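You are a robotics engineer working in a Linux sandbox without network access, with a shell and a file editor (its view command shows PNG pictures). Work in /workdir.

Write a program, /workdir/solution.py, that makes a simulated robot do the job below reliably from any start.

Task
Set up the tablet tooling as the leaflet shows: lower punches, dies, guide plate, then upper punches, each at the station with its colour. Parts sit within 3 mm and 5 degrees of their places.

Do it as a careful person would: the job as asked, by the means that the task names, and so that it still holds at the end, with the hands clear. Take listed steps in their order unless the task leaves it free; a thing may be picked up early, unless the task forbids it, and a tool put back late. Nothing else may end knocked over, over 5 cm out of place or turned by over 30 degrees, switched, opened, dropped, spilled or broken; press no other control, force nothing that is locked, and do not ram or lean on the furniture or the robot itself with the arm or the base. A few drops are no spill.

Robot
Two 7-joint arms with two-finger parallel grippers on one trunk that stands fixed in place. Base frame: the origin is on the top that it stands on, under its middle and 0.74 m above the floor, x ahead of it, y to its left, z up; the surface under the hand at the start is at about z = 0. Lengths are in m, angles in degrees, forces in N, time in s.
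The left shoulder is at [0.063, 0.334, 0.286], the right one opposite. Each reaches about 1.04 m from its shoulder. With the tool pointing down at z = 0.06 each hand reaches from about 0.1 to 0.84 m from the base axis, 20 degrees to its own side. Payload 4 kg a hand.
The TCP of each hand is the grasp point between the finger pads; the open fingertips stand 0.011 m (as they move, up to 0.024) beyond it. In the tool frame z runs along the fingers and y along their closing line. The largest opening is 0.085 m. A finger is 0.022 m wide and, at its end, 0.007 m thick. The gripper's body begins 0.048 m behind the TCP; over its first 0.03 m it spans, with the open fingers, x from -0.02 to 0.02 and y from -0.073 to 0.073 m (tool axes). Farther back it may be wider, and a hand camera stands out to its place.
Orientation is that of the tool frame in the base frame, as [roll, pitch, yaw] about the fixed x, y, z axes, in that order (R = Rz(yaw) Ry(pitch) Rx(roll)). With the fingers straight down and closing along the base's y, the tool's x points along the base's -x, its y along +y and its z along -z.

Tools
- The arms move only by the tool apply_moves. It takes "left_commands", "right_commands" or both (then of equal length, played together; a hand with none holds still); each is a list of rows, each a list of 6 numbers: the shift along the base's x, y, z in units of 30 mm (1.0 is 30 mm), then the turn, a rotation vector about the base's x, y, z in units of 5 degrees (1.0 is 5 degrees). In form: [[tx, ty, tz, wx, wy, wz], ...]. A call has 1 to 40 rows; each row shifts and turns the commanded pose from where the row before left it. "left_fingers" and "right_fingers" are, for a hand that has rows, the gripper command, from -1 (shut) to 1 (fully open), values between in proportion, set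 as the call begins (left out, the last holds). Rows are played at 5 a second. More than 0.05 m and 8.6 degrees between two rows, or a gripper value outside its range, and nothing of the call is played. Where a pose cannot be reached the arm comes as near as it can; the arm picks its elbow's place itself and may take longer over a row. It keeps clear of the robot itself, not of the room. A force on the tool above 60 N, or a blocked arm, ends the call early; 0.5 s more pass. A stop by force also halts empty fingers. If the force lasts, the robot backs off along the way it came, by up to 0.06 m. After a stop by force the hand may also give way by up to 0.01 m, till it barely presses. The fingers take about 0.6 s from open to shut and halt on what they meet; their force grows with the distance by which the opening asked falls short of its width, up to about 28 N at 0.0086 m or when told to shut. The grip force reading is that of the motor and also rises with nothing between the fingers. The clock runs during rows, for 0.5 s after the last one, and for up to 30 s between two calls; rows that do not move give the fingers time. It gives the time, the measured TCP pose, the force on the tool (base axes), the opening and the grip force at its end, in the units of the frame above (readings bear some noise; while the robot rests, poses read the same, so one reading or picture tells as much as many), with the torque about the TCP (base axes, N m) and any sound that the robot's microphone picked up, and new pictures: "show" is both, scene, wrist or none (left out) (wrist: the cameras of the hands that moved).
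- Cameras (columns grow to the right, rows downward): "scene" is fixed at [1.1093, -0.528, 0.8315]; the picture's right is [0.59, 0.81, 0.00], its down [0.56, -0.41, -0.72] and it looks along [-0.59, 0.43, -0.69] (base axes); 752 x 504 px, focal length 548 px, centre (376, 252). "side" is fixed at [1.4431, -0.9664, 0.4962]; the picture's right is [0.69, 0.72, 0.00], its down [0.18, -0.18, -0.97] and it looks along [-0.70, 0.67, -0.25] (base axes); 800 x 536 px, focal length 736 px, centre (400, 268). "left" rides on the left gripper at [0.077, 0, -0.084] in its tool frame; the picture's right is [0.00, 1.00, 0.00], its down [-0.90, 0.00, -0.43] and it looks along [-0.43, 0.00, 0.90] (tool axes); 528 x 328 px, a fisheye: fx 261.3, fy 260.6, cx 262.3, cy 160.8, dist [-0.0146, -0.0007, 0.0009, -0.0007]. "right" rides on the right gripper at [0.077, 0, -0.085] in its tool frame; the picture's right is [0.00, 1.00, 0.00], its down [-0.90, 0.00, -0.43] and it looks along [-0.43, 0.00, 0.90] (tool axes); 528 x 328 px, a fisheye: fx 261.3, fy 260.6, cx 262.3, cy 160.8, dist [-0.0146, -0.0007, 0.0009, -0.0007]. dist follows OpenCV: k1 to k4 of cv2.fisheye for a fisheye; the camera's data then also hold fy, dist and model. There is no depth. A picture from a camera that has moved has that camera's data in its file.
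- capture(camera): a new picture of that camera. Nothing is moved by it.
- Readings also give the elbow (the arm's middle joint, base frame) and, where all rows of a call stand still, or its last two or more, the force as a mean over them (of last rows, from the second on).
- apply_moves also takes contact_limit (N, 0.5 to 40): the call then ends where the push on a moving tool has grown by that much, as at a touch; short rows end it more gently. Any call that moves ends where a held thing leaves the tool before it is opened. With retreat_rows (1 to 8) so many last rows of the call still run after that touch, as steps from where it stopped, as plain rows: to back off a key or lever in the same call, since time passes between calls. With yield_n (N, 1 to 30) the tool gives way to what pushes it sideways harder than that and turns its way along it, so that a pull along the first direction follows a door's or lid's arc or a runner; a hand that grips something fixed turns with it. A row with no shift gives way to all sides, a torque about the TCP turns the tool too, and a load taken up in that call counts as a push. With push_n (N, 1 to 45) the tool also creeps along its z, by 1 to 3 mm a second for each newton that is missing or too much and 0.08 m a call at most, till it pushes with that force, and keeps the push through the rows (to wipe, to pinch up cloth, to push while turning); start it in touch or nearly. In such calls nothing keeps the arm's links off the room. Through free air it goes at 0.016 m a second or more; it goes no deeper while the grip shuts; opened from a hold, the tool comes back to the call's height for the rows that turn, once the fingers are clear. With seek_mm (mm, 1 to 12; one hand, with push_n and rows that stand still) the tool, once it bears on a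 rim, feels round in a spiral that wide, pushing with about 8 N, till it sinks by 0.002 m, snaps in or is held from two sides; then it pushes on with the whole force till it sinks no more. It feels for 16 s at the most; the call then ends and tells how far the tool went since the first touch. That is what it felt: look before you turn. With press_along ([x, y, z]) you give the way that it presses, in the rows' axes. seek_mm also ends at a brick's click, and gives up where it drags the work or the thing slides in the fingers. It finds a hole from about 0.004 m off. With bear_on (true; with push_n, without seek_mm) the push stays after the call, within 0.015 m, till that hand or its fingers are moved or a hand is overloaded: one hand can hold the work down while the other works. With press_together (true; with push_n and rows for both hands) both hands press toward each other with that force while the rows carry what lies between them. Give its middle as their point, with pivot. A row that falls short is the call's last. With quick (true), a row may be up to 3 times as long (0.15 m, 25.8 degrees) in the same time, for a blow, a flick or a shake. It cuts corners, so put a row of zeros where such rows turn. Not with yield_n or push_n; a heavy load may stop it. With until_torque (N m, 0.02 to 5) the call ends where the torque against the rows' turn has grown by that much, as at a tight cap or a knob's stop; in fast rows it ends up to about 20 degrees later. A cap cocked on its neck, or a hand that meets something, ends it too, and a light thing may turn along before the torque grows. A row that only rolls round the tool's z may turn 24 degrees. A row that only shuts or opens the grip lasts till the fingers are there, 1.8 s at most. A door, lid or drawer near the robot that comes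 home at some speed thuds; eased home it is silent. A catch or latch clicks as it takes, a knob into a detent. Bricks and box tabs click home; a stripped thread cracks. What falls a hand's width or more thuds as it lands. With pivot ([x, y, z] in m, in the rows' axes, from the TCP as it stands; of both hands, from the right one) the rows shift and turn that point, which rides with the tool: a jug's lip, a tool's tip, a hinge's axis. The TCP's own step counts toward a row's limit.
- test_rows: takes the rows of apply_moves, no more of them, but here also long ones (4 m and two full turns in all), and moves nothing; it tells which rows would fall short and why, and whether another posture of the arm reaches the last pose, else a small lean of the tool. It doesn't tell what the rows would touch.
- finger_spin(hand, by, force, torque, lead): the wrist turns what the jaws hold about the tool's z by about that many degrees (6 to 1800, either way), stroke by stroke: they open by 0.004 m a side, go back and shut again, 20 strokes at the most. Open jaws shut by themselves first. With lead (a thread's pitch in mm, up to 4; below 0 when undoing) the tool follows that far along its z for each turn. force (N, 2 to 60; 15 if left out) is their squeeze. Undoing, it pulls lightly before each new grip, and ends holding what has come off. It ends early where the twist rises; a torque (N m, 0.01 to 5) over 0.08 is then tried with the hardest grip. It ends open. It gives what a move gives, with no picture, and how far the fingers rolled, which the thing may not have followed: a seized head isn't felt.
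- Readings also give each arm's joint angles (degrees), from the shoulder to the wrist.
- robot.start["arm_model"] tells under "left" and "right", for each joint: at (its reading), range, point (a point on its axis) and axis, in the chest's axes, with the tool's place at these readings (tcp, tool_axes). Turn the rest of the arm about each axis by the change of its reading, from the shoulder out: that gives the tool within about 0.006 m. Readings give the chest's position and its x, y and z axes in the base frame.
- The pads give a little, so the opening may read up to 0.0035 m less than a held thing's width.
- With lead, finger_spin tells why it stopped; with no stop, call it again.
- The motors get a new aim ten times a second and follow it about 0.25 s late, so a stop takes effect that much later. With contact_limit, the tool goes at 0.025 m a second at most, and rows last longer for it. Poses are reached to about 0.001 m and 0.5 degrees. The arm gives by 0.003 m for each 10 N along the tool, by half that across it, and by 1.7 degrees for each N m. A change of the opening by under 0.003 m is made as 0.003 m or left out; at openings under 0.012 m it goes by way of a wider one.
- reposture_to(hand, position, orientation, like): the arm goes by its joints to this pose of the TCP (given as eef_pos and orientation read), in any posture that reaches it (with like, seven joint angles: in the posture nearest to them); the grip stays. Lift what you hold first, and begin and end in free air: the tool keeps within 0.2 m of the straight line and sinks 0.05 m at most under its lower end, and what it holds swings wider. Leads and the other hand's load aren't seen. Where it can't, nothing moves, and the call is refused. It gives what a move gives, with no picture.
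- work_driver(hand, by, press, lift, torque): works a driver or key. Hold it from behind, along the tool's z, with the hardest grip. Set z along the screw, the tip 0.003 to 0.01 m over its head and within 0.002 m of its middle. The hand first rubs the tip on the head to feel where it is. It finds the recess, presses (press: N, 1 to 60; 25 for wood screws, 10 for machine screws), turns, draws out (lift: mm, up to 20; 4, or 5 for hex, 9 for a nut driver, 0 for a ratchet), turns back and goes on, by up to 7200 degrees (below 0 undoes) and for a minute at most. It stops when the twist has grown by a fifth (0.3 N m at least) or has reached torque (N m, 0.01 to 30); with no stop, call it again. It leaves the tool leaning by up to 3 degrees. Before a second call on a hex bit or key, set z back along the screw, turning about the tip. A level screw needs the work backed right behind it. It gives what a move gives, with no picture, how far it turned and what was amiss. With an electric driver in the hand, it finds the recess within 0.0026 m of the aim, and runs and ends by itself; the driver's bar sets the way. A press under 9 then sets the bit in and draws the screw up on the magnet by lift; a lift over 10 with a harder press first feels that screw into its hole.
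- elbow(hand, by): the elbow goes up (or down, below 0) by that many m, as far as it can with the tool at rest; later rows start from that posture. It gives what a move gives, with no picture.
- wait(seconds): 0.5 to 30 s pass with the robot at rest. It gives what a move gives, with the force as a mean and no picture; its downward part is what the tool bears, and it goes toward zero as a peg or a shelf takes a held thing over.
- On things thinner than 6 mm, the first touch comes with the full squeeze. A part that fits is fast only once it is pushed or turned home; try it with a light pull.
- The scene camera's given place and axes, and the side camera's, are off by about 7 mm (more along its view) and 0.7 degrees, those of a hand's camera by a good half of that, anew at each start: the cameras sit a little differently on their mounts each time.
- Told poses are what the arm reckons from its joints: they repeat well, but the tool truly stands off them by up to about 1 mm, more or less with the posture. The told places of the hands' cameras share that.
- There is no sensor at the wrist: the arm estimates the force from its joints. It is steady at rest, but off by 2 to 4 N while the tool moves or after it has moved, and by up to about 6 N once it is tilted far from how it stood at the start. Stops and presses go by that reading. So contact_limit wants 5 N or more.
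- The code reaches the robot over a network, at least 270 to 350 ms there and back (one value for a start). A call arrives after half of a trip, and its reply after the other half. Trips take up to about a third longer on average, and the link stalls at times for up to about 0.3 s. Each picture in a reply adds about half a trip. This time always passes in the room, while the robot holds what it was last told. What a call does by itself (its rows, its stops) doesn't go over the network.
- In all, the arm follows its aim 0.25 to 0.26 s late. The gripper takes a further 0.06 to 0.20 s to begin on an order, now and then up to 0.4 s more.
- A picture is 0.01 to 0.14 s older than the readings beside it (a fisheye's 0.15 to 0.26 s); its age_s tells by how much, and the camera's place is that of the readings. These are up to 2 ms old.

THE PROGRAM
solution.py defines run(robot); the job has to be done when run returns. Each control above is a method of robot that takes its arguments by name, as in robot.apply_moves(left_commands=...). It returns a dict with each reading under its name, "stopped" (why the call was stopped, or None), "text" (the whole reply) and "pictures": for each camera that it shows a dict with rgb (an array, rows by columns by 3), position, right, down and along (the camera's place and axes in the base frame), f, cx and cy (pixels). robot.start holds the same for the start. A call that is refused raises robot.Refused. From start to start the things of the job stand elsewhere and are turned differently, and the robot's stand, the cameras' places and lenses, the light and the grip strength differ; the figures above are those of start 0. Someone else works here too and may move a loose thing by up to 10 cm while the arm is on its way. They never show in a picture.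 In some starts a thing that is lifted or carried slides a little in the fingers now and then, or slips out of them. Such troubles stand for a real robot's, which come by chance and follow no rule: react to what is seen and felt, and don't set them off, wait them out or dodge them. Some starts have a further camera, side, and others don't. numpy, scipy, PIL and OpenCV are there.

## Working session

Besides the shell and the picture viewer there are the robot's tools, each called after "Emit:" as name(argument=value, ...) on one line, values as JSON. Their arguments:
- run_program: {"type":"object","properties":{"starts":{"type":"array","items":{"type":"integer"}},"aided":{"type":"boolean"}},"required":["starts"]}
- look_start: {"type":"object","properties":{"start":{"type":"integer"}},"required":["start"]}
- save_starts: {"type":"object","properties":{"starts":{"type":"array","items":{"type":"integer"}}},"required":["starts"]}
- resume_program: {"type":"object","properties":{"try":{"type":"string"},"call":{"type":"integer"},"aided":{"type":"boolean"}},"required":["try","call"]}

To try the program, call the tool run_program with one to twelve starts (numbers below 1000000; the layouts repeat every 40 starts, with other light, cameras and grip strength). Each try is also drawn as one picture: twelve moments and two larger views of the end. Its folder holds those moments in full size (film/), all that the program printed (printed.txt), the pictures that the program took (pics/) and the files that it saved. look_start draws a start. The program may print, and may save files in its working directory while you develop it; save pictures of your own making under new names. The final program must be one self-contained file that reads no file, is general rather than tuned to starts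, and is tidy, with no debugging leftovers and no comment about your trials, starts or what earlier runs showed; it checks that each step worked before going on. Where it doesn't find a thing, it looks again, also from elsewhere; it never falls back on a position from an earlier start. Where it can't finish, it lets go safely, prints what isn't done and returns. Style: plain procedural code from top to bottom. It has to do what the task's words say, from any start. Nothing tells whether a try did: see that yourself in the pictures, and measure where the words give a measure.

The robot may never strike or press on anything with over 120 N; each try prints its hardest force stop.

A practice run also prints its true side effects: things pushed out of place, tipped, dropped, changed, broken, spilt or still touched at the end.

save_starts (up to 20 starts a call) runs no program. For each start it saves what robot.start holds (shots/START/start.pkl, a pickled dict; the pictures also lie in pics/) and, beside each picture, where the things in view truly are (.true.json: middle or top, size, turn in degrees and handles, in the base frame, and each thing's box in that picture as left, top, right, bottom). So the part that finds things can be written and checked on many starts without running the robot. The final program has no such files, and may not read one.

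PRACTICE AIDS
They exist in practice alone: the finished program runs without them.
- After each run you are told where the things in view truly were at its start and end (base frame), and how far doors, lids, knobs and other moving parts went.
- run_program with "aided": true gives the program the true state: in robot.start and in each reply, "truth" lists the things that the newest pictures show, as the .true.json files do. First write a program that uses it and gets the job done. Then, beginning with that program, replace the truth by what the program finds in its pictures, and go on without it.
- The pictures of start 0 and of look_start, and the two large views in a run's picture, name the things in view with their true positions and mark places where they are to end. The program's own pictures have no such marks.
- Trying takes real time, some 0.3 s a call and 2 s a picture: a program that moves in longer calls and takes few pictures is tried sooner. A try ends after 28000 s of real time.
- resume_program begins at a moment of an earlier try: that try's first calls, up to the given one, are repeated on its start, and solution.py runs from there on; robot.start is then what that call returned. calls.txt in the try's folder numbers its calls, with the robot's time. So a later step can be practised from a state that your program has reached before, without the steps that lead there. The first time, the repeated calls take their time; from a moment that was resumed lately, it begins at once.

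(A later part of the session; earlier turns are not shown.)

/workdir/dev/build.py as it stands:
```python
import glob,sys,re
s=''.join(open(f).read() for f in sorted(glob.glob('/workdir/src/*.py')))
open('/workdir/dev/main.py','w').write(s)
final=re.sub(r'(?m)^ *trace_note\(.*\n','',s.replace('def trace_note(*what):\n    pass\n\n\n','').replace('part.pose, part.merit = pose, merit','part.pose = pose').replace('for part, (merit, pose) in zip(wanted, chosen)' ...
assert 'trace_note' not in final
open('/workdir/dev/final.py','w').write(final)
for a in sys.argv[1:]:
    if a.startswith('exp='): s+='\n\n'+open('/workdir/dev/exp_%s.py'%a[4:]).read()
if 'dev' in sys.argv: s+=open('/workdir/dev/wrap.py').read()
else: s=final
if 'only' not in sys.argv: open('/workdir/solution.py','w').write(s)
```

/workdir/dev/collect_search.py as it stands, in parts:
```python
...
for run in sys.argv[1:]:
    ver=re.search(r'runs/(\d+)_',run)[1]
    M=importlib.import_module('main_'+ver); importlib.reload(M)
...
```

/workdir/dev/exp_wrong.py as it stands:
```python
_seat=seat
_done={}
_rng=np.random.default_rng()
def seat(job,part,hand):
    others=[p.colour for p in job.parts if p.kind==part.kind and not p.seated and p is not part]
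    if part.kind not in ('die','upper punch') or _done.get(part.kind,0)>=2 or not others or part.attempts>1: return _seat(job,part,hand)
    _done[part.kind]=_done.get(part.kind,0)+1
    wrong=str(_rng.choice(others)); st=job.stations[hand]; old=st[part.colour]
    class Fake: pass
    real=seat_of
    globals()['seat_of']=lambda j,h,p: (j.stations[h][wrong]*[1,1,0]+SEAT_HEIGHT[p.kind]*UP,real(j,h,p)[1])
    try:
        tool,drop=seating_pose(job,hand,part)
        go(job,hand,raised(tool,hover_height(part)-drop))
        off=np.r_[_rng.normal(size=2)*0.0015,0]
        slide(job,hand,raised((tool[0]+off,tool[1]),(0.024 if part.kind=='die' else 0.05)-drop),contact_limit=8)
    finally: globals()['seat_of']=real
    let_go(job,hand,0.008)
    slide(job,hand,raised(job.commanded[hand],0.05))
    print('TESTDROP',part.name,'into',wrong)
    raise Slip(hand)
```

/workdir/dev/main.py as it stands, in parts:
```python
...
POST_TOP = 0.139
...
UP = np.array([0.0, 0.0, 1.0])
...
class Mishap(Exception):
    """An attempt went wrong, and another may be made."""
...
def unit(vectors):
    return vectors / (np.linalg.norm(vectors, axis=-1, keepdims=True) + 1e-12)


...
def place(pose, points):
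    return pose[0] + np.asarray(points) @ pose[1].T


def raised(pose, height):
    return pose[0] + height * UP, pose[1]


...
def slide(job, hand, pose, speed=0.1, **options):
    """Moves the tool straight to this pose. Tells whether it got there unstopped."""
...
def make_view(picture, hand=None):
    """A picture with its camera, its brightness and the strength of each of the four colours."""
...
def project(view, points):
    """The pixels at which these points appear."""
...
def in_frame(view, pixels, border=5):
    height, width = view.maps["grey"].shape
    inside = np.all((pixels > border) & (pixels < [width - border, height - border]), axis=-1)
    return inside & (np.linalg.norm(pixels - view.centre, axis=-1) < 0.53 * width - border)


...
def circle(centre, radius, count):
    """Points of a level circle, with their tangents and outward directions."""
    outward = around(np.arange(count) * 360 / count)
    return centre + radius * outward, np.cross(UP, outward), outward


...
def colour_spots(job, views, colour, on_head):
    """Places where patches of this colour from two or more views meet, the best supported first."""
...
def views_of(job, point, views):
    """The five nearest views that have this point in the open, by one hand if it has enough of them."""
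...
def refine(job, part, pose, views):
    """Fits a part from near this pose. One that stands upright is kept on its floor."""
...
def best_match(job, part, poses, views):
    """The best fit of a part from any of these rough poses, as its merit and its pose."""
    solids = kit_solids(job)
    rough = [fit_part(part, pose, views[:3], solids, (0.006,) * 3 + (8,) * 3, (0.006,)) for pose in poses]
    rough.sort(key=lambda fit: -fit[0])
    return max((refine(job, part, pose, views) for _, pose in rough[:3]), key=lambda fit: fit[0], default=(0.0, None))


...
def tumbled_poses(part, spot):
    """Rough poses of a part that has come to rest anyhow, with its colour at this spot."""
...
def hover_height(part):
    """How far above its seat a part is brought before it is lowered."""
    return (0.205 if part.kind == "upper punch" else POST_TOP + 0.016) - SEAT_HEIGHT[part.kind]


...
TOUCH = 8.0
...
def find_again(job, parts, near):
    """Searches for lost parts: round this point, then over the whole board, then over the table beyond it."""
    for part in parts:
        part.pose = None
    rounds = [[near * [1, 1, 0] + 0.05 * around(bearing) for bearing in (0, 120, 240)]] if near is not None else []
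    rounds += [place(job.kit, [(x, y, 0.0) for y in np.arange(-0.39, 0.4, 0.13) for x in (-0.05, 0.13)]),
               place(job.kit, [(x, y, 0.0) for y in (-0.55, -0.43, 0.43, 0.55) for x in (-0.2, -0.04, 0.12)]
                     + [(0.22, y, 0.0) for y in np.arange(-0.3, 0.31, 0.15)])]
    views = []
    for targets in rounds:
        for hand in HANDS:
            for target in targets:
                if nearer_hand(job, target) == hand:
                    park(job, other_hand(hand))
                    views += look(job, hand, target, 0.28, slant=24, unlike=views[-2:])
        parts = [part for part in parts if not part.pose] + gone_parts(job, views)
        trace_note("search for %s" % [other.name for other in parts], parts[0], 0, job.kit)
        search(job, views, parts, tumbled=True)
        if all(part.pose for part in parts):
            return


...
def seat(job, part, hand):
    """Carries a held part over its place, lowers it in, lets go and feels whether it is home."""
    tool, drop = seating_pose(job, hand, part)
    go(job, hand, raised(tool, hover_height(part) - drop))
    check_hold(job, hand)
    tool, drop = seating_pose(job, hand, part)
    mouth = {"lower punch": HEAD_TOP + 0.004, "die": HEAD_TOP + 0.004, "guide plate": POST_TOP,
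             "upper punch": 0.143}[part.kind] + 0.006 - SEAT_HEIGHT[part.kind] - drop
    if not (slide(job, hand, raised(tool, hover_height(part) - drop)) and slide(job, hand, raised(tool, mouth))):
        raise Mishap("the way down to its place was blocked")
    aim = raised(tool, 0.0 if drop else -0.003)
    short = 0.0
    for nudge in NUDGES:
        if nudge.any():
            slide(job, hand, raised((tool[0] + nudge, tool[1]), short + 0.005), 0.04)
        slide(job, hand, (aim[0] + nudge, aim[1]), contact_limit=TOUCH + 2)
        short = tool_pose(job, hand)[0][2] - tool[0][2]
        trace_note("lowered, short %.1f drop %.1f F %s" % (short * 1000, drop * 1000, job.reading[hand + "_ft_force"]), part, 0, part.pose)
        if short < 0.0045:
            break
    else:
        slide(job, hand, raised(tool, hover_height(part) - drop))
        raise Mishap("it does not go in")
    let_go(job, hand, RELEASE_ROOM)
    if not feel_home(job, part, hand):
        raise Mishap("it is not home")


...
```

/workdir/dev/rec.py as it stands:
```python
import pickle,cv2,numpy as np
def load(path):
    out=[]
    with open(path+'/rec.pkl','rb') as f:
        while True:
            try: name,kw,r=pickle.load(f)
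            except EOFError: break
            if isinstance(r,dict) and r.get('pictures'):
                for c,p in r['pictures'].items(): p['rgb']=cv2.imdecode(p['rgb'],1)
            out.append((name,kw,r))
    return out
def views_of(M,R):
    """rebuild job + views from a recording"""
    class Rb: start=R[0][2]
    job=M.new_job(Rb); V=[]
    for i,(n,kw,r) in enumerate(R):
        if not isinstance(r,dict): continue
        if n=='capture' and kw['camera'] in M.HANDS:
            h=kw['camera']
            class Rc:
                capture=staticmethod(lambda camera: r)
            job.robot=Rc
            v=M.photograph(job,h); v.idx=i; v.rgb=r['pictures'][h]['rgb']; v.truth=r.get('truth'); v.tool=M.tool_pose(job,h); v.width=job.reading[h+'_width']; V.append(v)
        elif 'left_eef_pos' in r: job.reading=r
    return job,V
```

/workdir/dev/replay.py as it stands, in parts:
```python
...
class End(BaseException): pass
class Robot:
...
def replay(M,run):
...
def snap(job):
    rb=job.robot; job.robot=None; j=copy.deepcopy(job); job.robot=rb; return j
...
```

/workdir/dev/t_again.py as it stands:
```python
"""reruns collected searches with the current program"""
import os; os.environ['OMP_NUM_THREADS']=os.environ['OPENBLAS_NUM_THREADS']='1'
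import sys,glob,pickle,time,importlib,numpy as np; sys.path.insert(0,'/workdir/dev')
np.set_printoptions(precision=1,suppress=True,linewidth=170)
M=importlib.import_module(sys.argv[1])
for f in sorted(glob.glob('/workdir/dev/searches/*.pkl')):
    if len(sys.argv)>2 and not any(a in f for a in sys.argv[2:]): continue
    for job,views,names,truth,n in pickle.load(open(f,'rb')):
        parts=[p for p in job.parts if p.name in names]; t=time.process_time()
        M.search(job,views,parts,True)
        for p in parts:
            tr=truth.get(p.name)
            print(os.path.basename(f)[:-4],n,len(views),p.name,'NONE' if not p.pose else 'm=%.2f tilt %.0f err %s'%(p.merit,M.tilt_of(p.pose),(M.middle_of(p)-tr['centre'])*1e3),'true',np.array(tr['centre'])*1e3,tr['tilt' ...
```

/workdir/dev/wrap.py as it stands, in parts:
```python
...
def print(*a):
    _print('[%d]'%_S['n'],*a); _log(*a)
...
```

```bash
cd /workdir && grep -n "cannot be seated\|TESTDROP" -B7 -A2 runs/016_start201/log.txt | cut -c1-190 | sed -n 1,60p; grep -n "cannot be seated" -B7 -A3 runs/016_start204/log.txt | cut -c1-190
```

```text
26-[126 t=313]     yellow lower punch in hand kept 0.68 m=0.68 at [541.2 152.3 190.7] tilt 0.1 moved [-0.   0.   0.6] ERR [0.2 0.3 0.7] tilt 0 (126)
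27-[129 t=321]     yellow lower punch lowered, short -0.1 drop 16.2 F [-1.0, 0.0, -0.8]  at [541.5 152.3  72.1] tilt 0.1 moved [0. 0. 0.] ERR [   0.5    0.3 -117.9] tilt 0 (126)
28-[134 t=329]     yellow lower punch felt True -0.6  at [541.5 152.4  56. ] tilt 0.0 moved [0. 0. 0.] ERR [   0.5    0.4 -134. ] tilt 0 (126)
29-[138 t=341]     red die locate 1 m=0.75 at [ 474.8 -103.4   20.1] tilt 0.0 moved [-0.2 -0.2 -0. ] ERR [-0.2 -0.4  0.1] tilt 0 (138)
30-[138 t=341]     red die plan seat right 0.6  at [ 474.8 -103.4   20.1] tilt 0.0 moved [0. 0. 0.] ERR [-0.2 -0.4  0.1] tilt 0 (138)
31-[142 t=347]     red die last look 0.70/0.96 m=0.73 at [ 474.8 -103.5   20.2] tilt 0.0 moved [ 0.1 -0.1  0.1] ERR [-0.2 -0.5  0.2] tilt 0 (142)
32-[145 t=353]     red die grip 29.5 of 30.0  at [ 474.8 -103.5   20.2] tilt 0.0 moved [0. 0. 0.] ERR [-0.2 -0.5  0.2] tilt 0 (142)
33:[152 t=368] TESTDROP red die into yellow
34-[152 t=368] red die: it slipped out of the fingers
35-[163 t=391]     red die search for ['red die']  at [515.2 125.   11. ] tilt 0.0 moved [0. 0. 0.] ERR [-25.8 -27.  -90. ] tilt 2 (163)
36-[166 t=403]     blue die locate 1 m=0.79 at [ 507.1 -165.5   20. ] tilt 0.0 moved [ 0.1 -0.4  0. ] ERR [ 0.1 -0.5  0. ] tilt 0 (166)
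37-[166 t=403]     blue die plan seat right 0.6  at [ 507.1 -165.5   20. ] tilt 0.0 moved [0. 0. 0.] ERR [ 0.1 -0.5  0. ] tilt 0 (166)
38-[170 t=409]     blue die last look 0.73/0.96 m=0.77 at [ 506.9 -165.6   20. ] tilt 0.0 moved [-0.2 -0.1  0. ] ERR [-0.1 -0.6  0. ] tilt 0 (170)
39-[173 t=415]     blue die grip 29.5 of 30.0  at [ 506.9 -165.6   20. ] tilt 0.0 moved [0. 0. 0.] ERR [-0.1 -0.6  0. ] tilt 0 (170)
40:[180 t=430] TESTDROP blue die into green
41-[180 t=430] blue die: it slipped out of the fingers
42-[190 t=454]     blue die search for ['blue die']  at [515.2 125.   11. ] tilt 0.0 moved [0. 0. 0.] ERR [ 27.2 -25.  -83. ] tilt 20 (190)
--
80-[332 t=822]     guide plate in hand kept 0.65 m=0.66 at [514.5 124.9 174. ] tilt 0.1 moved [ 0.  -0.  -0.6] ERR [-0.5 -0.1 -1. ] tilt 0 (332)
81-[335 t=827]     guide plate lowered, short -1.2 drop 0.0 F [-2.4, -1.4, 4.2]  at [515.1 125.4 144.8] tilt 0.2 moved [0. 0. 0.] ERR [  0.1   0.4 -30.2] tilt 0 (332)
82-[340 t=836]     guide plate felt True -0.4  at [514.6 125.6 146. ] tilt 0.0 moved [0. 0. 0.] ERR [ -0.4   0.6 -29. ] tilt 0 (332)
83-[343 t=852]     yellow upper punch locate 1 m=0.67 at [431.5 375.3  56.5] tilt 0.0 moved [-0.2 -0.4  0.2] ERR [-0.5  0.3 -0.5] tilt 0 (343)
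84-[343 t=852]     yellow upper punch plan seat left 0.5  at [431.5 375.3  56.5] tilt 0.0 moved [0. 0. 0.] ERR [-0.5  0.3 -0.5] tilt 0 (343)
85-[347 t=860]     yellow upper punch last look 0.73/0.95 m=0.71 at [431.7 375.7  56.8] tilt 0.0 moved [0.2 0.3 0.2] ERR [-0.3  0.7 -0.2] tilt 0 (347)
86-[350 t=866]     yellow upper punch grip 24.8 of 25.0  at [431.7 375.7  56.8] tilt 0.0 moved [0. 0. 0.] ERR [-0.3  0.7 -0.2] tilt 0 (347)
87:[356 t=881] TESTDROP yellow upper punch into blue
88-[356 t=881] yellow upper punch: it slipped out of the fingers
89-[366 t=898]     yellow upper punch search for ['yellow upper punch']  at [515.2 125.   47.5] tilt 0.0 moved [0. 0. 0.] ERR [ 28.2  27.  -90.5] tilt 0 (366)
90-[369 t=918]     green upper punch locate 1 m=0.69 at [510.  279.4  56.5] tilt 0.0 moved [0.5 0.1 0.2] ERR [ 0.   0.4 -0.5] tilt 0 (369)
91-[369 t=918]     green upper punch plan seat left 0.5  at [510.  279.4  56.5] tilt 0.0 moved [0. 0. 0.] ERR [ 0.   0.4 -0.5] tilt 0 (369)
92-[373 t=928]     green upper punch last look 0.63/0.95 m=0.67 at [509.7 279.4  56.5] tilt 0.0 moved [-0.3  0.   0. ] ERR [-0.3  0.4 -0.5] tilt 0 (373)
93-[376 t=934]     green upper punch grip 24.4 of 25.0  at [509.7 279.4  56.5] tilt 0.0 moved [0. 0. 0.] ERR [-0.3  0.4 -0.5] tilt 0 (373)
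94:[378 t=938] green upper punch: it cannot be seated as it is held
95-[384 t=954]     green upper punch set down  at [515.4 -14.2  56.4] tilt 0.1 moved [0. 0. 0.] ERR [   5.4 -293.2   -0.6] tilt 0 (373)
96-[394 t=974]     green upper punch search for ['green upper punch']  at [515.2 125.   47.5] tilt 0.0 moved [0. 0. 0.] ERR [  0.2 140.   -9.5] tilt 0 (394)
33-[152 t=375] TESTDROP red die into blue
34-[152 t=375] red die: it slipped out of the fingers
35-[163 t=401]     red die search for ['red die']  at [564.2  24.8  11. ] tilt 0.0 moved [0. 0. 0.] ERR [ 27.2  24.8 -91. ] tilt 0 (163)
36-[165 t=407]     green die locate 1 m=0.80 at [ 521.6 -121.    20. ] tilt 0.0 moved [0.2 0.  0.3] ERR [-0.4 -0.   0. ] tilt 0 (165)
37-[165 t=407]     green die plan seat right 0.6  at [ 521.6 -121.    20. ] tilt 0.0 moved [0. 0. 0.] ERR [-0.4 -0.   0. ] tilt 0 (165)
38-[169 t=418]     green die last look 0.73/0.96 m=0.77 at [ 521.4 -121.2   20.2] tilt 0.0 moved [-0.2 -0.1  0.1] ERR [-0.6 -0.2  0.2] tilt 0 (169)
39-[172 t=424]     green die grip 28.8 of 30.0  at [ 521.4 -121.2   20.2] tilt 0.0 moved [0. 0. 0.] ERR [-0.6 -0.2  0.2] tilt 0 (169)
40:[174 t=428] green die: it cannot be seated as it is held
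41-[179 t=443]     green die set down  at [ 524.7 -115.    20.1] tilt 0.1 moved [0. 0. 0.] ERR [2.7 6.  0.1] tilt 0 (169)
42-[187 t=460]     green die search for ['green die']  at [564.2  24.8  11. ] tilt 0.0 moved [0. 0. 0.] ERR [ 39.2 139.8  -9. ] tilt 0 (187)
43-[189 t=467]     yellow die locate 1 m=0.72 at [ 442.4 -397.    10.9] tilt 0.0 moved [-0.1 -0.4  0. ] ERR [-0.6  0.  -0.1] tilt 0 (189)
```

```bash
cd /workdir/dev && cat > /tmp/inview.py <<'EOF'
import sys; sys.path.insert(0,'/workdir/dev')
from data import *
for run,a,b,pos,col in (('016_start200',346,440,(.488,.001,.139),'yellow'),('016_start204',322,410,(.591,.052,.145),'blue'),('016_start207',470,556,(.526,.028,.145),'blue')):
    R=load('/workdir/runs/'+run); out=[]
    for n in range(a,b):
        name,kw,r=R[n]
        if name=='capture':
            v=M.make_view(r['pictures'][kw['camera']],kw['camera']); band=np.array(pos)+[0,0,.019]
            px=M.project(v,band); d=band-v.camera[0]
            if M.in_frame(v,px,12): out.append('%d:d%.0f,el%.0f'%(n,np.linalg.norm(d)*100,np.degrees(np.arcsin(-M.unit(d)[2]))))
    print(run,len([1 for n in range(a,b) if R[n][0]=='capture']),'pictures; in frame:',out)
EOF
python3 /tmp/inview.py
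```

```text
016_start200 36 pictures; in frame: ['350:d19,el29', '353:d19,el29', '356:d15,el44', '359:d15,el39', '362:d27,el20', '388:d16,el37', '391:d19,el30', '430:d31,el11']
016_start204 36 pictures; in frame: ['334:d17,el34', '337:d15,el36']
016_start207 34 pictures; in frame: ['476:d18,el30', '479:d16,el32', '488:d21,el25']
```

```bash
cd /workdir && cat > dev/collect_wrong.py <<'EOF'
"""searches after the wrong-station harness"""
import sys,pickle,importlib,re,os
sys.path.insert(0,'/workdir/dev')
from replay import *
for arg in sys.argv[1:]:
    run,upto=arg.split(':')
    M=importlib.import_module('main_'+re.search(r'runs/(\d+)_',run)[1]); importlib.reload(M)
    exec(open('/workdir/dev/exp_wrong.py').read(),M.__dict__)
    picks=iter(re.findall(r'TESTDROP .* into (\w+)',open(run+'/log.txt').read()))
    log=open(run+'/log.txt').read()
    class Rng:
        def choice(s,o):
            n=Robot.cur.n
            m=[m for m in re.finditer(r'\[(\d+) t=\d+\] TESTDROP .* into (\w+)',log) if 0<int(m[1])-n<14]
            if m: return m[0][2]
            return [c for c in o][0]
        def normal(s,size): return np.zeros(size)
    M._rng=Rng(); M.print=lambda *a:None
    _s=M.search; items=[]; _nj=M.new_job
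    def new_job(rb): Robot.cur=rb; return _nj(rb)
    M.new_job=new_job
    def search(job,views,parts,tumbled=False):
        if job.robot.n>int(upto): raise End(job.robot.n)
        if tumbled: items.append((snap(job),list(views),[p.name for p in parts],dict(job.robot.truth),job.robot.n))
        return _s(job,views,parts,tumbled)
    M.search=search
    try: replay(M,run)
    except Exception as e: print('ERR',run,repr(e))
    pickle.dump(items,open('/workdir/dev/searches/'+os.path.basename(run)+'.pkl','wb'))
    print(run,[(i[2],i[4]) for i in items],flush=True)
EOF
(timeout 570 python3 dev/collect_wrong.py /workdir/runs/016_start200:400 > /tmp/cs1.txt 2>&1 & timeout 570 python3 dev/collect_wrong.py /workdir/runs/016_start207:520 > /tmp/cs2.txt 2>&1; wait); cat /tmp/cs1.txt /tmp/cs2.txt; python3 dev/t_again.py main 016_
```

```text
replay ends at 427
/workdir/runs/016_start200 [(['green die'], 181), (['red die'], 208), (['yellow upper punch'], 356), (['yellow upper punch'], 391)]
replay ends at 555
/workdir/runs/016_start207 [(['green die'], 163), (['green die'], 194), (['red die'], 209), (['blue die'], 229), (['blue die'], 265), (['yellow die'], 318), (['green upper punch'], 418), (['green upper punch'], 453), (['blue upper punch'], 479), (['blue upper punch'], 513)]
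016_start200 181 3 green die m=0.69 tilt 18 err [ 0.2 -1.  -0.6] true [541.   4.  94.] 18 cpu 0.7
016_start200 208 3 red die m=0.77 tilt 6 err [-0.3 -1.  -0.1] true [484. -56. 102.] 9 cpu 0.4
016_start200 356 3 yellow upper punch NONE true [488.   2. 139.] 1 cpu 1.3
016_start200 391 17 yellow upper punch NONE true [488.   2. 139.] 1 cpu 12.3
016_start207 163 3 green die NONE true [488.  67.  86.] 0 cpu 0.0
016_start207 194 17 green die m=0.66 tilt 19 err [-2.7  2.4  4.6] true [488.  67.  86.] 0 cpu 2.0
016_start207 209 3 red die m=0.85 tilt 0 err [-0.1  0.8 -0. ] true [ 662. -123.   20.] 0 cpu 0.5
016_start207 229 3 blue die m=0.81 tilt 0 err [ 0.   1.1 -0. ] true [ 660. -207.   20.] 0 cpu 0.5
016_start207 265 3 blue die m=0.83 tilt 0 err [ 0.   0.8 -0.1] true [ 660. -207.   20.] 0 cpu 0.6
016_start207 318 3 yellow die m=0.78 tilt 9 err [-0.6  0.3 -0. ] true [488.  -5. 102.] 8 cpu 1.5
016_start207 418 3 green upper punch NONE true [488.  67. 143.] 1 cpu 0.0
016_start207 453 17 green upper punch m=0.71 tilt 1 err [-0.  -0.3 -0.6] true [488.  67. 143.] 1 cpu 1.6
016_start207 479 3 blue upper punch NONE true [525.  29. 145.] 0 cpu 0.0
016_start207 513 17 blue upper punch NONE true [525.  29. 145.] 0 cpu 5.8
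```

```bash
cd /workdir/dev && cat > /tmp/dbg.py <<'EOF'
import sys; sys.path.insert(0,'/workdir/dev')
from data import *
import cv2,pickle
tiles=[]
for f,n0 in (('016_start200',356),('016_start207',513)):
    for job,views,names,truth,n in pickle.load(open('/workdir/dev/searches/%s.pkl'%f,'rb')):
        if n!=n0: continue
        p=[p for p in job.parts if p.name in names][0]; c=np.array(truth[p.name]['centre']); pose=(c-p.length/2*M.UP,np.eye(3)); band=M.place(pose,p.band)
        print(f,'band',band*1e3,'spots',[((s-band)*1e3).round() for s in M.colour_spots(job,views,p.colour,True)])
        near=M.views_of(job,band,views); print(len(near),'views; refine at truth',M.refine(job,p,pose,near)[0],'best_match',M.best_match(job,p,M.tumbled_poses(p,band),near)[0])
        for v in near[:3]:
            im=np.ascontiguousarray(v.rgb).copy(); x,y=M.project(v,band).astype(int); cv2.circle(im,(int(x),int(y)),30,(255,0,255),1); tiles.append(im)
im=np.vstack([np.hstack(tiles[:3]),np.hstack((tiles[3:]+[0*tiles[0]]*3)[:3])]); cv2.imwrite('/workdir/v/wrong.png',im[:,:,::-1])
EOF
python3 /tmp/dbg.py
```

```text
016_start200 band [488.   2. 158.] spots [array([-173.,   90., -125.]), array([ 2., -2., -8.]), array([-177.,   79., -116.]), array([ 62.,   7., -62.])]
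1 views; refine at truth 0.7223541123439445 best_match 0.7114173829279622
016_start207 band [525.  29. 164.] spots [array([  40.,   27., -110.]), array([ 3.,  4., -5.]), array([-28., -47., -68.]), array([-55., -23., -68.]), array([  31.,   41., -128.])]
1 views; refine at truth 0.7451106647473796 best_match 0.7489436803206982Traceback (most recent call last):
  File "/tmp/dbg.py", line 13, in <module>
    im=np.vstack([np.hstack(tiles[:3]),np.hstack((tiles[3:]+[0*tiles[0]]*3)[:3])]); cv2.imwrite('/workdir/v/wrong.png',im[:,:,::-1])
    return _nx.concatenate(arrs, 0, dtype=dtype, casting=casting)
           ~~~~~~~~~~~~~~~^^^^^^^^^^^^^^^^^^^^^^^^^^^^^^^^^^^^^^^
ValueError: all the input array dimensions except for the concatenation axis must match exactly, but along dimension 1, the array at index 0 has size 1056 and the array at index 1 has size 1584
```

View /workdir/v/wrong.png

```text
The path /workdir/v/wrong.png does not exist. Please provide a valid path.
```

```bash
cd /workdir && python3 - <<'EOF'
def edit(p,pairs):
    s=open(p).read()
    for a,b in pairs:
        assert s.count(a)==1,(p,s.count(a),a)
        s=s.replace(a,b)
    open(p,'w').write(s)
edit('src/e_act.py',[
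('''"""Searches for lost parts: round this point, then over the whole board, then over the table beyond it."""''',
 '''"""Searches for lost parts: round this point, on the head, over the whole board, then over the table beyond it."""'''),
('''    rounds += [place(job.kit, [(x, y, 0.0) for y in np.arange(-0.39, 0.4, 0.13) for x in (-0.05, 0.13)]),
''','''    rounds += [place(job.kit, [POST_TOP * UP] * 4),
               place(job.kit, [(x, y, 0.0) for y in np.arange(-0.39, 0.4, 0.13) for x in (-0.05, 0.13)]),
'''),
('''    if not (slide(job, hand, raised(tool, hover_height(part) - drop)) and slide(job, hand, raised(tool, mouth))):
        raise Mishap("the way down to its place was blocked")
''','''    hover = raised(tool, hover_height(part) - drop)
    if not (slide(job, hand, hover) and slide(job, hand, raised(tool, mouth), contact_limit=TOUCH + 4)):
        slide(job, hand, hover)
        raise Mishap("the way down to its place was blocked")
'''),
('''        slide(job, hand, raised(tool, hover_height(part) - drop))
        raise Mishap("it does not go in")
''','''        slide(job, hand, hover)
        raise Mishap("it does not go in")
'''),
])
s=open('dev/exp_wrong.py').read()
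s=s.replace("if p.kind==part.kind and not p.seated and p is not part]","if p.kind==part.kind and not p.seated and p is not part and (p.kind,p.colour) not in _done]").replace("st=job.stations[hand];","_done[part.kind,wrong]=1; st=job.stations[hand];")
open('dev/exp_wrong.py','w').write(s)
EOF
python3 dev/build.py dev exp=wrong && cp dev/main.py dev/main_017.py; grep -n '.\{121,\}' dev/final.py
```

```text
(no output)
```

Emit:
run_program(starts=[240,244,247,251], aided=true)

```text
start 240: the program ran to its end; ended at 2160 s after 811 calls; force stops 0; side effects: none; picture: runs/017_start240/film.png
truly, at the start (base frame, m): red lower punch middle [0.712, -0.312, 0.01], turned 95.0 degrees; red die middle [0.54, -0.269, 0.02], turned 164.0 degrees; red upper punch middle [0.538, 0.343, 0.019], turned -38.0 degrees; yellow lower punch middle [0.665, -0.184, 0.044], turned -98.0 degrees; yellow die middle [0.507, -0.414, 0.017], turned -80.0 degrees; yellow upper punch middle [0.432, 0.222, 0.057], turned 162.0 degrees; green lower punch middle [0.605, -0.435, 0.035], turned -24.0 degrees; green die middle [0.452, -0.165, 0.02], turned 165.0 degrees; green upper punch middle [0.462, 0.089, 0.057], turned 108.0 degrees; blue lower punch middle [0.657, -0.236, 0.044], turned 165.0 degrees; blue die middle [0.543, -0.322, 0.02], turned -63.0 degrees; blue upper punch middle [0.475, 0.255, 0.057], turned 90.0 degrees; punch guide plate middle [0.579, 0.205, 0.028], turned -93.0 degrees; tooling leaflet middle [0.25, -0.069, 0.133], turned 95.0 degrees; tooling head middle [0.515, -0.025, 0.074], turned 90.0 degrees; tooling kit board middle [0.535, -0.025, 0.028], turned 90.0 degrees
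truly, at the end (base frame, m): red lower punch middle [0.542, -0.052, 0.056], turned -42.0 degrees; red die middle [0.542, -0.052, 0.086], turned 149.0 degrees; red upper punch middle [0.542, -0.052, 0.138], turned -11.0 degrees; yellow lower punch middle [0.542, 0.002, 0.056], turned 2.0 degrees; yellow die middle [0.542, 0.002, 0.086], turned -82.0 degrees; yellow upper punch middle [0.542, 0.002, 0.138], turned 119.0 degrees; green lower punch middle [0.488, 0.002, 0.056], turned -44.0 degrees; green die middle [0.488, 0.002, 0.086], turned 148.0 degrees; green upper punch middle [0.488, 0.002, 0.138], turned -71.0 degrees; blue lower punch middle [0.488, -0.052, 0.056], turned -147.0 degrees; blue die middle [0.489, -0.052, 0.086], turned 20.0 degrees; blue upper punch middle [0.489, -0.052, 0.138], turned 148.0 degrees; punch guide plate middle [0.515, -0.025, 0.146], turned -90.0 degrees
[172] TESTDROP green die into blue
[172] green die: it slipped out of the fingers
[206] TESTDROP yellow die into red
[206] yellow die: it slipped out of the fingers
[359] TESTDROP yellow upper punch into green
[359] yellow upper punch: it slipped out of the fingers
[393] TESTDROP blue upper punch into red
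[393] blue upper punch: it slipped out of the fingers
[447] green upper punch: no clear way for the arm
[472] green upper punch: no clear way for the arm
[538] green upper punch: no clear way for the arm
[576] green upper punch: no clear way for the arm
[614] green upper punch: no clear way for the arm
[640] yellow upper punch: the fingers did not shut on it
[707] green upper punch: no clear way for the arm
[738] yellow upper punch: the fingers did not shut on it
[811] The tooling is set up.
[811] real 2587 cpu 465

start 244: the program ran to its end; ended at 2130 s after 766 calls; force stops 0; side effects: none; picture: runs/017_start244/film.png
truly, at the start (base frame, m): red lower punch middle [0.609, -0.292, 0.044], turned 133.0 degrees; red die middle [0.509, -0.199, 0.02], turned 169.0 degrees; red upper punch middle [0.551, 0.408, 0.018], turned -138.0 degrees; yellow lower punch middle [0.583, -0.163, 0.044], turned 82.0 degrees; yellow die middle [0.443, -0.397, 0.011], turned 119.0 degrees; yellow upper punch middle [0.493, 0.212, 0.057], turned -4.0 degrees; green lower punch middle [0.616, -0.394, 0.035], turned 140.0 degrees; green die middle [0.522, -0.121, 0.02], turned -39.0 degrees; green upper punch middle [0.557, 0.182, 0.057], turned 140.0 degrees; blue lower punch middle [0.691, -0.195, 0.044], turned -73.0 degrees; blue die middle [0.525, -0.261, 0.02], turned 90.0 degrees; blue upper punch middle [0.487, 0.306, 0.057], turned 16.0 degrees; punch guide plate middle [0.728, 0.201, 0.028], turned -114.0 degrees; tooling head middle [0.565, 0.025, 0.074], turned 90.0 degrees; tooling kit board middle [0.585, 0.025, 0.028], turned 90.0 degrees; tooling leaflet middle [0.244, -0.065, 0.133], turned 83.0 degrees
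truly, at the end (base frame, m): red lower punch middle [0.592, -0.002, 0.056], turned -119.0 degrees; red die middle [0.592, -0.001, 0.086], turned -26.0 degrees; red upper punch middle [0.592, -0.001, 0.138], turned -56.0 degrees; yellow lower punch middle [0.592, 0.052, 0.056], turned 1.0 degrees; yellow die middle [0.592, 0.052, 0.086], turned 161.0 degrees; yellow upper punch middle [0.592, 0.052, 0.138], turned 34.0 degrees; green lower punch middle [0.538, 0.052, 0.056], turned 104.0 degrees; green die middle [0.538, 0.052, 0.086], turned 30.0 degrees; green upper punch middle [0.539, 0.052, 0.138], turned 144.0 degrees; blue lower punch middle [0.538, -0.002, 0.056], turned -55.0 degrees; blue die middle [0.538, -0.002, 0.086], turned 140.0 degrees; blue upper punch middle [0.524, -0.116, 0.057], turned -53.0 degrees; punch guide plate middle [0.565, 0.025, 0.146], turned -90.0 degrees
[153] TESTDROP red die into yellow
[153] red die: it slipped out of the fingers
[183] TESTDROP blue die into green
[183] blue die: it slipped out of the fingers
[334] TESTDROP blue upper punch into red
[334] blue upper punch: it slipped out of the fingers
[402] TESTDROP yellow upper punch into blue
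[402] yellow upper punch: it slipped out of the fingers
[460] blue upper punch: the way down to its place was blocked
[500] blue upper punch: the way down to its place was blocked
[574] blue upper punch: the way down to its place was blocked
[604] blue upper punch: the way down to its place was blocked
[643] blue upper punch: the way down to its place was blocked
[672] blue upper punch: the way down to its place was blocked
[699] yellow upper punch: there is no room to grip it
[726] yellow upper punch: it is not where it was seen
[764] Stopped: the blue upper punch could not be seated.
[766] Not done: blue upper punch
[766] real 2911 cpu 751

start 247: the program ran to its end; ended at 2068 s after 669 calls; force stops 0; side effects: none; picture: runs/017_start247/film.png
truly, at the start (base frame, m): red lower punch middle [0.757, -0.127, 0.044], turned 135.0 degrees; red die middle [0.621, -0.161, 0.02], turned 135.0 degrees; red upper punch middle [0.223, 0.286, 0.019], turned 61.0 degrees; yellow lower punch middle [0.684, 0.033, 0.044], turned -22.0 degrees; yellow die middle [0.735, -0.228, 0.02], turned 12.0 degrees; yellow upper punch middle [0.301, 0.159, 0.057], turned 135.0 degrees; green lower punch middle [0.823, -0.119, 0.044], turned 129.0 degrees; green die middle [0.58, -0.12, 0.02], turned 135.0 degrees; green upper punch middle [0.383, 0.122, 0.057], turned 112.0 degrees; blue lower punch middle [0.673, -0.124, 0.044], turned -88.0 degrees; blue die middle [0.662, -0.202, 0.02], turned 135.0 degrees; blue upper punch middle [0.229, 0.182, 0.057], turned -28.0 degrees; punch guide plate middle [0.487, 0.264, 0.027], turned -122.0 degrees; tooling leaflet middle [0.237, -0.171, 0.133], turned 146.0 degrees; tooling head middle [0.488, 0.028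, 0.074], turned 135.0 degrees; tooling kit board middle [0.502, 0.042, 0.028], turned 135.0 degrees
truly, at the end (base frame, m): red lower punch middle [0.526, 0.028, 0.056], turned -72.0 degrees; red die middle [0.629, 0.028, 0.02], turned -166.0 degrees; red upper punch middle [0.223, 0.286, 0.019], turned 61.0 degrees; yellow lower punch middle [0.488, 0.066, 0.056], turned -66.0 degrees; yellow die middle [0.573, -0.085, 0.02], turned -98.0 degrees; yellow upper punch middle [0.301, 0.159, 0.057], turned 135.0 degrees; green lower punch middle [0.45, 0.028, 0.056], turned 104.0 degrees; green die middle [0.45, 0.028, 0.086], turned 127.0 degrees; green upper punch middle [0.383, 0.122, 0.057], turned 112.0 degrees; blue lower punch middle [0.488, -0.01, 0.056], turned 45.0 degrees; blue die middle [0.488, -0.01, 0.086], turned 166.0 degrees; blue upper punch middle [0.229, 0.182, 0.057], turned -28.0 degrees; punch guide plate middle [0.487, 0.264, 0.027], turned -122.0 degrees
[150] TESTDROP green die into red
[150] green die: it slipped out of the fingers
[186] TESTDROP blue die into yellow
[186] blue die: it slipped out of the fingers
[206] green die: the fingers met something on the way down
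[231] red die: the way down to its place was blocked
[261] red die: the way down to its place was blocked
[291] red die: the way down to its place was blocked
[310] red die: it has moved
[356] red die: the way down to its place was blocked
[447] red die: it does not go in
[498] red die: it does not go in
[566] yellow die: it slipped out of the fingers
[665] Stopped: the red die could not be seated.
[669] Not done: red die, yellow die, guide plate, red upper punch, yellow upper punch, green upper punch, blue upper punch
[669] real 3058 cpu 989

start 251: the program ran to its end; ended at 2072 s after 729 calls; force stops 0; side effects: none; picture: runs/017_start251/film.png
truly, at the start (base frame, m): red lower punch middle [0.757, -0.127, 0.044], turned 135.0 degrees; red die middle [0.623, -0.112, 0.02], turned -118.0 degrees; red upper punch middle [0.207, 0.29, 0.018], turned 70.0 degrees; yellow lower punch middle [0.647, -0.046, 0.044], turned 179.0 degrees; yellow die middle [0.675, -0.26, 0.02], turned 34.0 degrees; yellow upper punch middle [0.301, 0.159, 0.057], turned 135.0 degrees; green lower punch middle [0.759, -0.221, 0.044], turned -95.0 degrees; green die middle [0.553, -0.144, 0.02], turned -13.0 degrees; green upper punch middle [0.388, 0.076, 0.057], turned 62.0 degrees; blue lower punch middle [0.684, -0.134, 0.044], turned 118.0 degrees; blue die middle [0.634, -0.218, 0.02], turned 12.0 degrees; blue upper punch middle [0.262, 0.198, 0.057], turned 135.0 degrees; punch guide plate middle [0.411, 0.179, 0.028], turned -138.0 degrees; tooling head middle [0.488, 0.028, 0.074], turned 135.0 degrees; tooling kit board middle [0.502, 0.042, 0.028], turned 135.0 degrees; tooling leaflet middle [0.276, -0.152, 0.133], turned 127.0 degrees
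truly, at the end (base frame, m): red lower punch middle [0.526, 0.029, 0.056], turned -79.0 degrees; red die middle [0.526, 0.028, 0.086], turned -30.0 degrees; red upper punch middle [0.526, 0.028, 0.138], turned -166.0 degrees; yellow lower punch middle [0.488, 0.066, 0.056], turned -52.0 degrees; yellow die middle [0.488, 0.066, 0.086], turned -175.0 degrees; yellow upper punch middle [0.488, 0.066, 0.138], turned -109.0 degrees; green lower punch middle [0.45, 0.028, 0.056], turned -93.0 degrees; green die middle [0.45, 0.029, 0.086], turned 30.0 degrees; green upper punch middle [0.45, 0.029, 0.138], turned -4.0 degrees; blue lower punch middle [0.488, -0.01, 0.056], turned -106.0 degrees; blue die middle [0.488, -0.01, 0.086], turned 116.0 degrees; blue upper punch middle [0.488, -0.01, 0.138], turned -164.0 degrees; punch guide plate middle [0.488, 0.028, 0.146], turned -135.0 degrees
[80] blue lower punch: it slipped out of the fingers
[193] TESTDROP green die into red
[193] green die: it slipped out of the fingers
[220] TESTDROP red die into yellow
[220] red die: it slipped out of the fingers
[244] blue die: it slipped out of the fingers
[265] red die: there is no room to grip it
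[376] yellow die: it slipped out of the fingers
[528] TESTDROP green upper punch into blue
[528] green upper punch: it slipped out of the fingers
[596] TESTDROP yellow upper punch into red
[596] yellow upper punch: it slipped out of the fingers
[729] The tooling is set up.
[729] real 3156 cpu 1019
```

```bash
cd /workdir; python3 dev/build.py; f(){ awk -F'[][ ]' -v a=$2 -v b=$3 '$2>=a && $2<=b' runs/017_start$1/log.txt | grep -v "REFUSED\|last look\| grip [0-9]\|in hand kept\|set down\|lowered" | sed 's/moved \[[^]]*\]//; s/  */ /g' | cut -c1-150; }; f 240 359 480; echo ...; f 240 615 660; echo ======; f 244 402 470; echo ...; f 244 672 764
```

```text
[359 t=868] TESTDROP yellow upper punch into green
[359 t=868] yellow upper punch: it slipped out of the fingers
[369 t=891] yellow upper punch search for ['yellow upper punch'] at [515.4 -24.4 47.5] tilt 0.0 ERR [ 27.4 -25.4 -90.5] tilt 0 (369)
[377 t=912] yellow upper punch search for ['yellow upper punch'] at [515.4 -24.4 47.5] tilt 0.0 ERR [ 27.4 -25.4 -90.5] tilt 0 (377)
[380 t=951] blue upper punch locate 1 m=0.74 at [474.1 255.2 56.5] tilt 0.0 ERR [-0.9 0.2 -0.5] tilt 0 (380)
[380 t=951] blue upper punch plan seat left 0.6 at [474.1 255.2 56.5] tilt 0.0 ERR [-0.9 0.2 -0.5] tilt 0 (380)
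[393 t=977] TESTDROP blue upper punch into red
[393 t=977] blue upper punch: it slipped out of the fingers
[403 t=1000] blue upper punch search for ['blue upper punch'] at [515.4 -24.4 47.5] tilt 0.0 ERR [-26.6 27.6 -97.5] tilt 3 (403)
[411 t=1019] blue upper punch search for ['blue upper punch'] at [515.4 -24.4 47.5] tilt 0.0 ERR [-26.6 27.6 -97.5] tilt 3 (411)
[415 t=1043] blue upper punch locate 2 m=0.74 at [542.5 -51.1 144.5] tilt 3.5 ERR [ 0.5 0.9 -0.5] tilt 3 (415)
[415 t=1043] blue upper punch plan seat right 0.7 at [542.5 -51.1 144.5] tilt 3.5 ERR [ 0.5 0.9 -0.5] tilt 3 (415)
[434 t=1088] blue upper punch felt True -0.4 at [488.5 -51.3 138.5] tilt 0.0 ERR [ -0.5 0.7 -114.5] tilt 1 (426)
[438 t=1108] green upper punch locate 1 m=0.67 at [462.6 90. 56.5] tilt 0.0 ERR [ 0.6 1. -0.5] tilt 0 (438)
[438 t=1108] green upper punch plan seat right 4.1 at [462.6 90. 56.5] tilt 0.0 ERR [ 0.6 1. -0.5] tilt 0 (438)
[447 t=1126] green upper punch: no clear way for the arm
[460 t=1156] green upper punch search for ['green upper punch'] at [515.4 -24.4 47.5] tilt 0.0 ERR [-99.6 98.6 -9.5] tilt 0 (460)
[463 t=1190] green upper punch locate 1 m=0.74 at [ 615.8 -122.7 56.5] tilt 0.0 ERR [ 0.8 0.3 -0.5] tilt 0 (463)
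[463 t=1190] green upper punch plan seat left 5.5 at [ 615.8 -122.7 56.5] tilt 0.0 ERR [ 0.8 0.3 -0.5] tilt 0 (463)
[472 t=1211] green upper punch: no clear way for the arm
...
[627 t=1641] green upper punch search for ['green upper punch'] at [515.4 -24.4 47.5] tilt 0.0 ERR [ -79.6 -119.4 -9.5] tilt 0 (627)
[632 t=1665] yellow upper punch locate 2 m=0.53 at [487.8 2.3 177. ] tilt 178.4 ERR [-0.2 1.3 39. ] tilt 0 (632)
[632 t=1665] yellow upper punch plan shift left 20.8 at [487.8 2.3 177. ] tilt 178.4 ERR [-0.2 1.3 39. ] tilt 0 (632)
[640 t=1694] yellow upper punch: the fingers did not shut on it
[651 t=1719] yellow upper punch search for ['yellow upper punch'] at [515.4 -24.4 47.5] tilt 0.0 ERR [ 27.4 -25.4 -90.5] tilt 0 (651)
======
[402 t=974] TESTDROP yellow upper punch into blue
[402 t=974] yellow upper punch: it slipped out of the fingers
[412 t=994] yellow upper punch search for ['yellow upper punch'] at [565.3 26.3 47.5] tilt 0.0 ERR [ 28.3 27.3 -90.5] tilt 0 (412)
[421 t=1018] yellow upper punch search for ['yellow upper punch'] at [565.3 26.3 47.5] tilt 0.0 ERR [ 28.3 27.3 -90.5] tilt 0 (421)
[423 t=1052] green upper punch locate 1 m=0.75 at [556.9 182.2 56.5] tilt 0.0 ERR [-0.1 0.2 -0.5] tilt 0 (423)
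[423 t=1052] green upper punch plan seat left 0.6 at [556.9 182.2 56.5] tilt 0.0 ERR [-0.1 0.2 -0.5] tilt 0 (423)
[442 t=1087] green upper punch felt True -0.1 at [538.7 52.3 138.5] tilt 0.0 ERR [ 0.7 0.3 -113.5] tilt 0 (434)
[446 t=1126] blue upper punch locate 1 m=0.72 at [592.2 -2.2 140.7] tilt 1.9 ERR [ 0.2 -0.2 -4.3] tilt 0 (446)
[446 t=1126] blue upper punch plan seat right 0.7 at [592.2 -2.2 140.7] tilt 1.9 ERR [ 0.2 -0.2 -4.3] tilt 0 (446)
[460 t=1151] blue upper punch: the way down to its place was blocked
...
[672 t=1834] blue upper punch: the way down to its place was blocked
[685 t=1863] blue upper punch search for ['blue upper punch'] at [565.3 26.3 47.5] tilt 0.0 ERR [ 41.3 142.3 -9.5] tilt 0 (685)
[694 t=1889] blue upper punch search for ['blue upper punch'] at [565.3 26.3 47.5] tilt 0.0 ERR [ 41.3 142.3 -9.5] tilt 0 (694)
[699 t=1926] yellow upper punch locate 2 m=0.49 at [571. 47.1 112.1] tilt 71.8 ERR [ 33. 48.1 -25.9] tilt 0 (699)
[699 t=1926] yellow upper punch: there is no room to grip it
[709 t=1973] yellow upper punch search for ['yellow upper punch'] at [565.3 26.3 47.5] tilt 0.0 ERR [ 27.3 27.3 -90.5] tilt 0 (709)
[719 t=1996] yellow upper punch search for ['yellow upper punch'] at [565.3 26.3 47.5] tilt 0.0 ERR [ 27.3 27.3 -90.5] tilt 0 (719)
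[726 t=2020] yellow upper punch locate 3 m=0.28 at [347.8 58.8 34.4] tilt 83.2 ERR [-190.2 59.8 -103.6] tilt 0 (726)
[726 t=2020] yellow upper punch: it is not where it was seen
[731 t=2031] yellow upper punch search for ['yellow upper punch'] at [565.3 26.3 47.5] tilt 0.0 ERR [ 27.3 27.3 -90.5] tilt 0 (731)
[739 t=2060] yellow upper punch search for ['yellow upper punch'] at [565.3 26.3 47.5] tilt 0.0 ERR [ 27.3 27.3 -90.5] tilt 0 (739)
[744 t=2084] yellow upper punch locate 2 m=0.74 at [538. -0.6 138.3] tilt 0.2 ERR [-0. 0.4 0.3] tilt 0 (744)
[744 t=2084] yellow upper punch plan seat right 1.5 at [538. -0.6 138.3] tilt 0.2 ERR [-0. 0.4 0.3] tilt 0 (744)
[763 t=2123] yellow upper punch felt True -0.5 at [592.2 53.2 138.5] tilt 0.0 ERR [ 0.2 0.2 -114.5] tilt 0 (755)
[764 t=2124] Stopped: the blue upper punch could not be seated.
```

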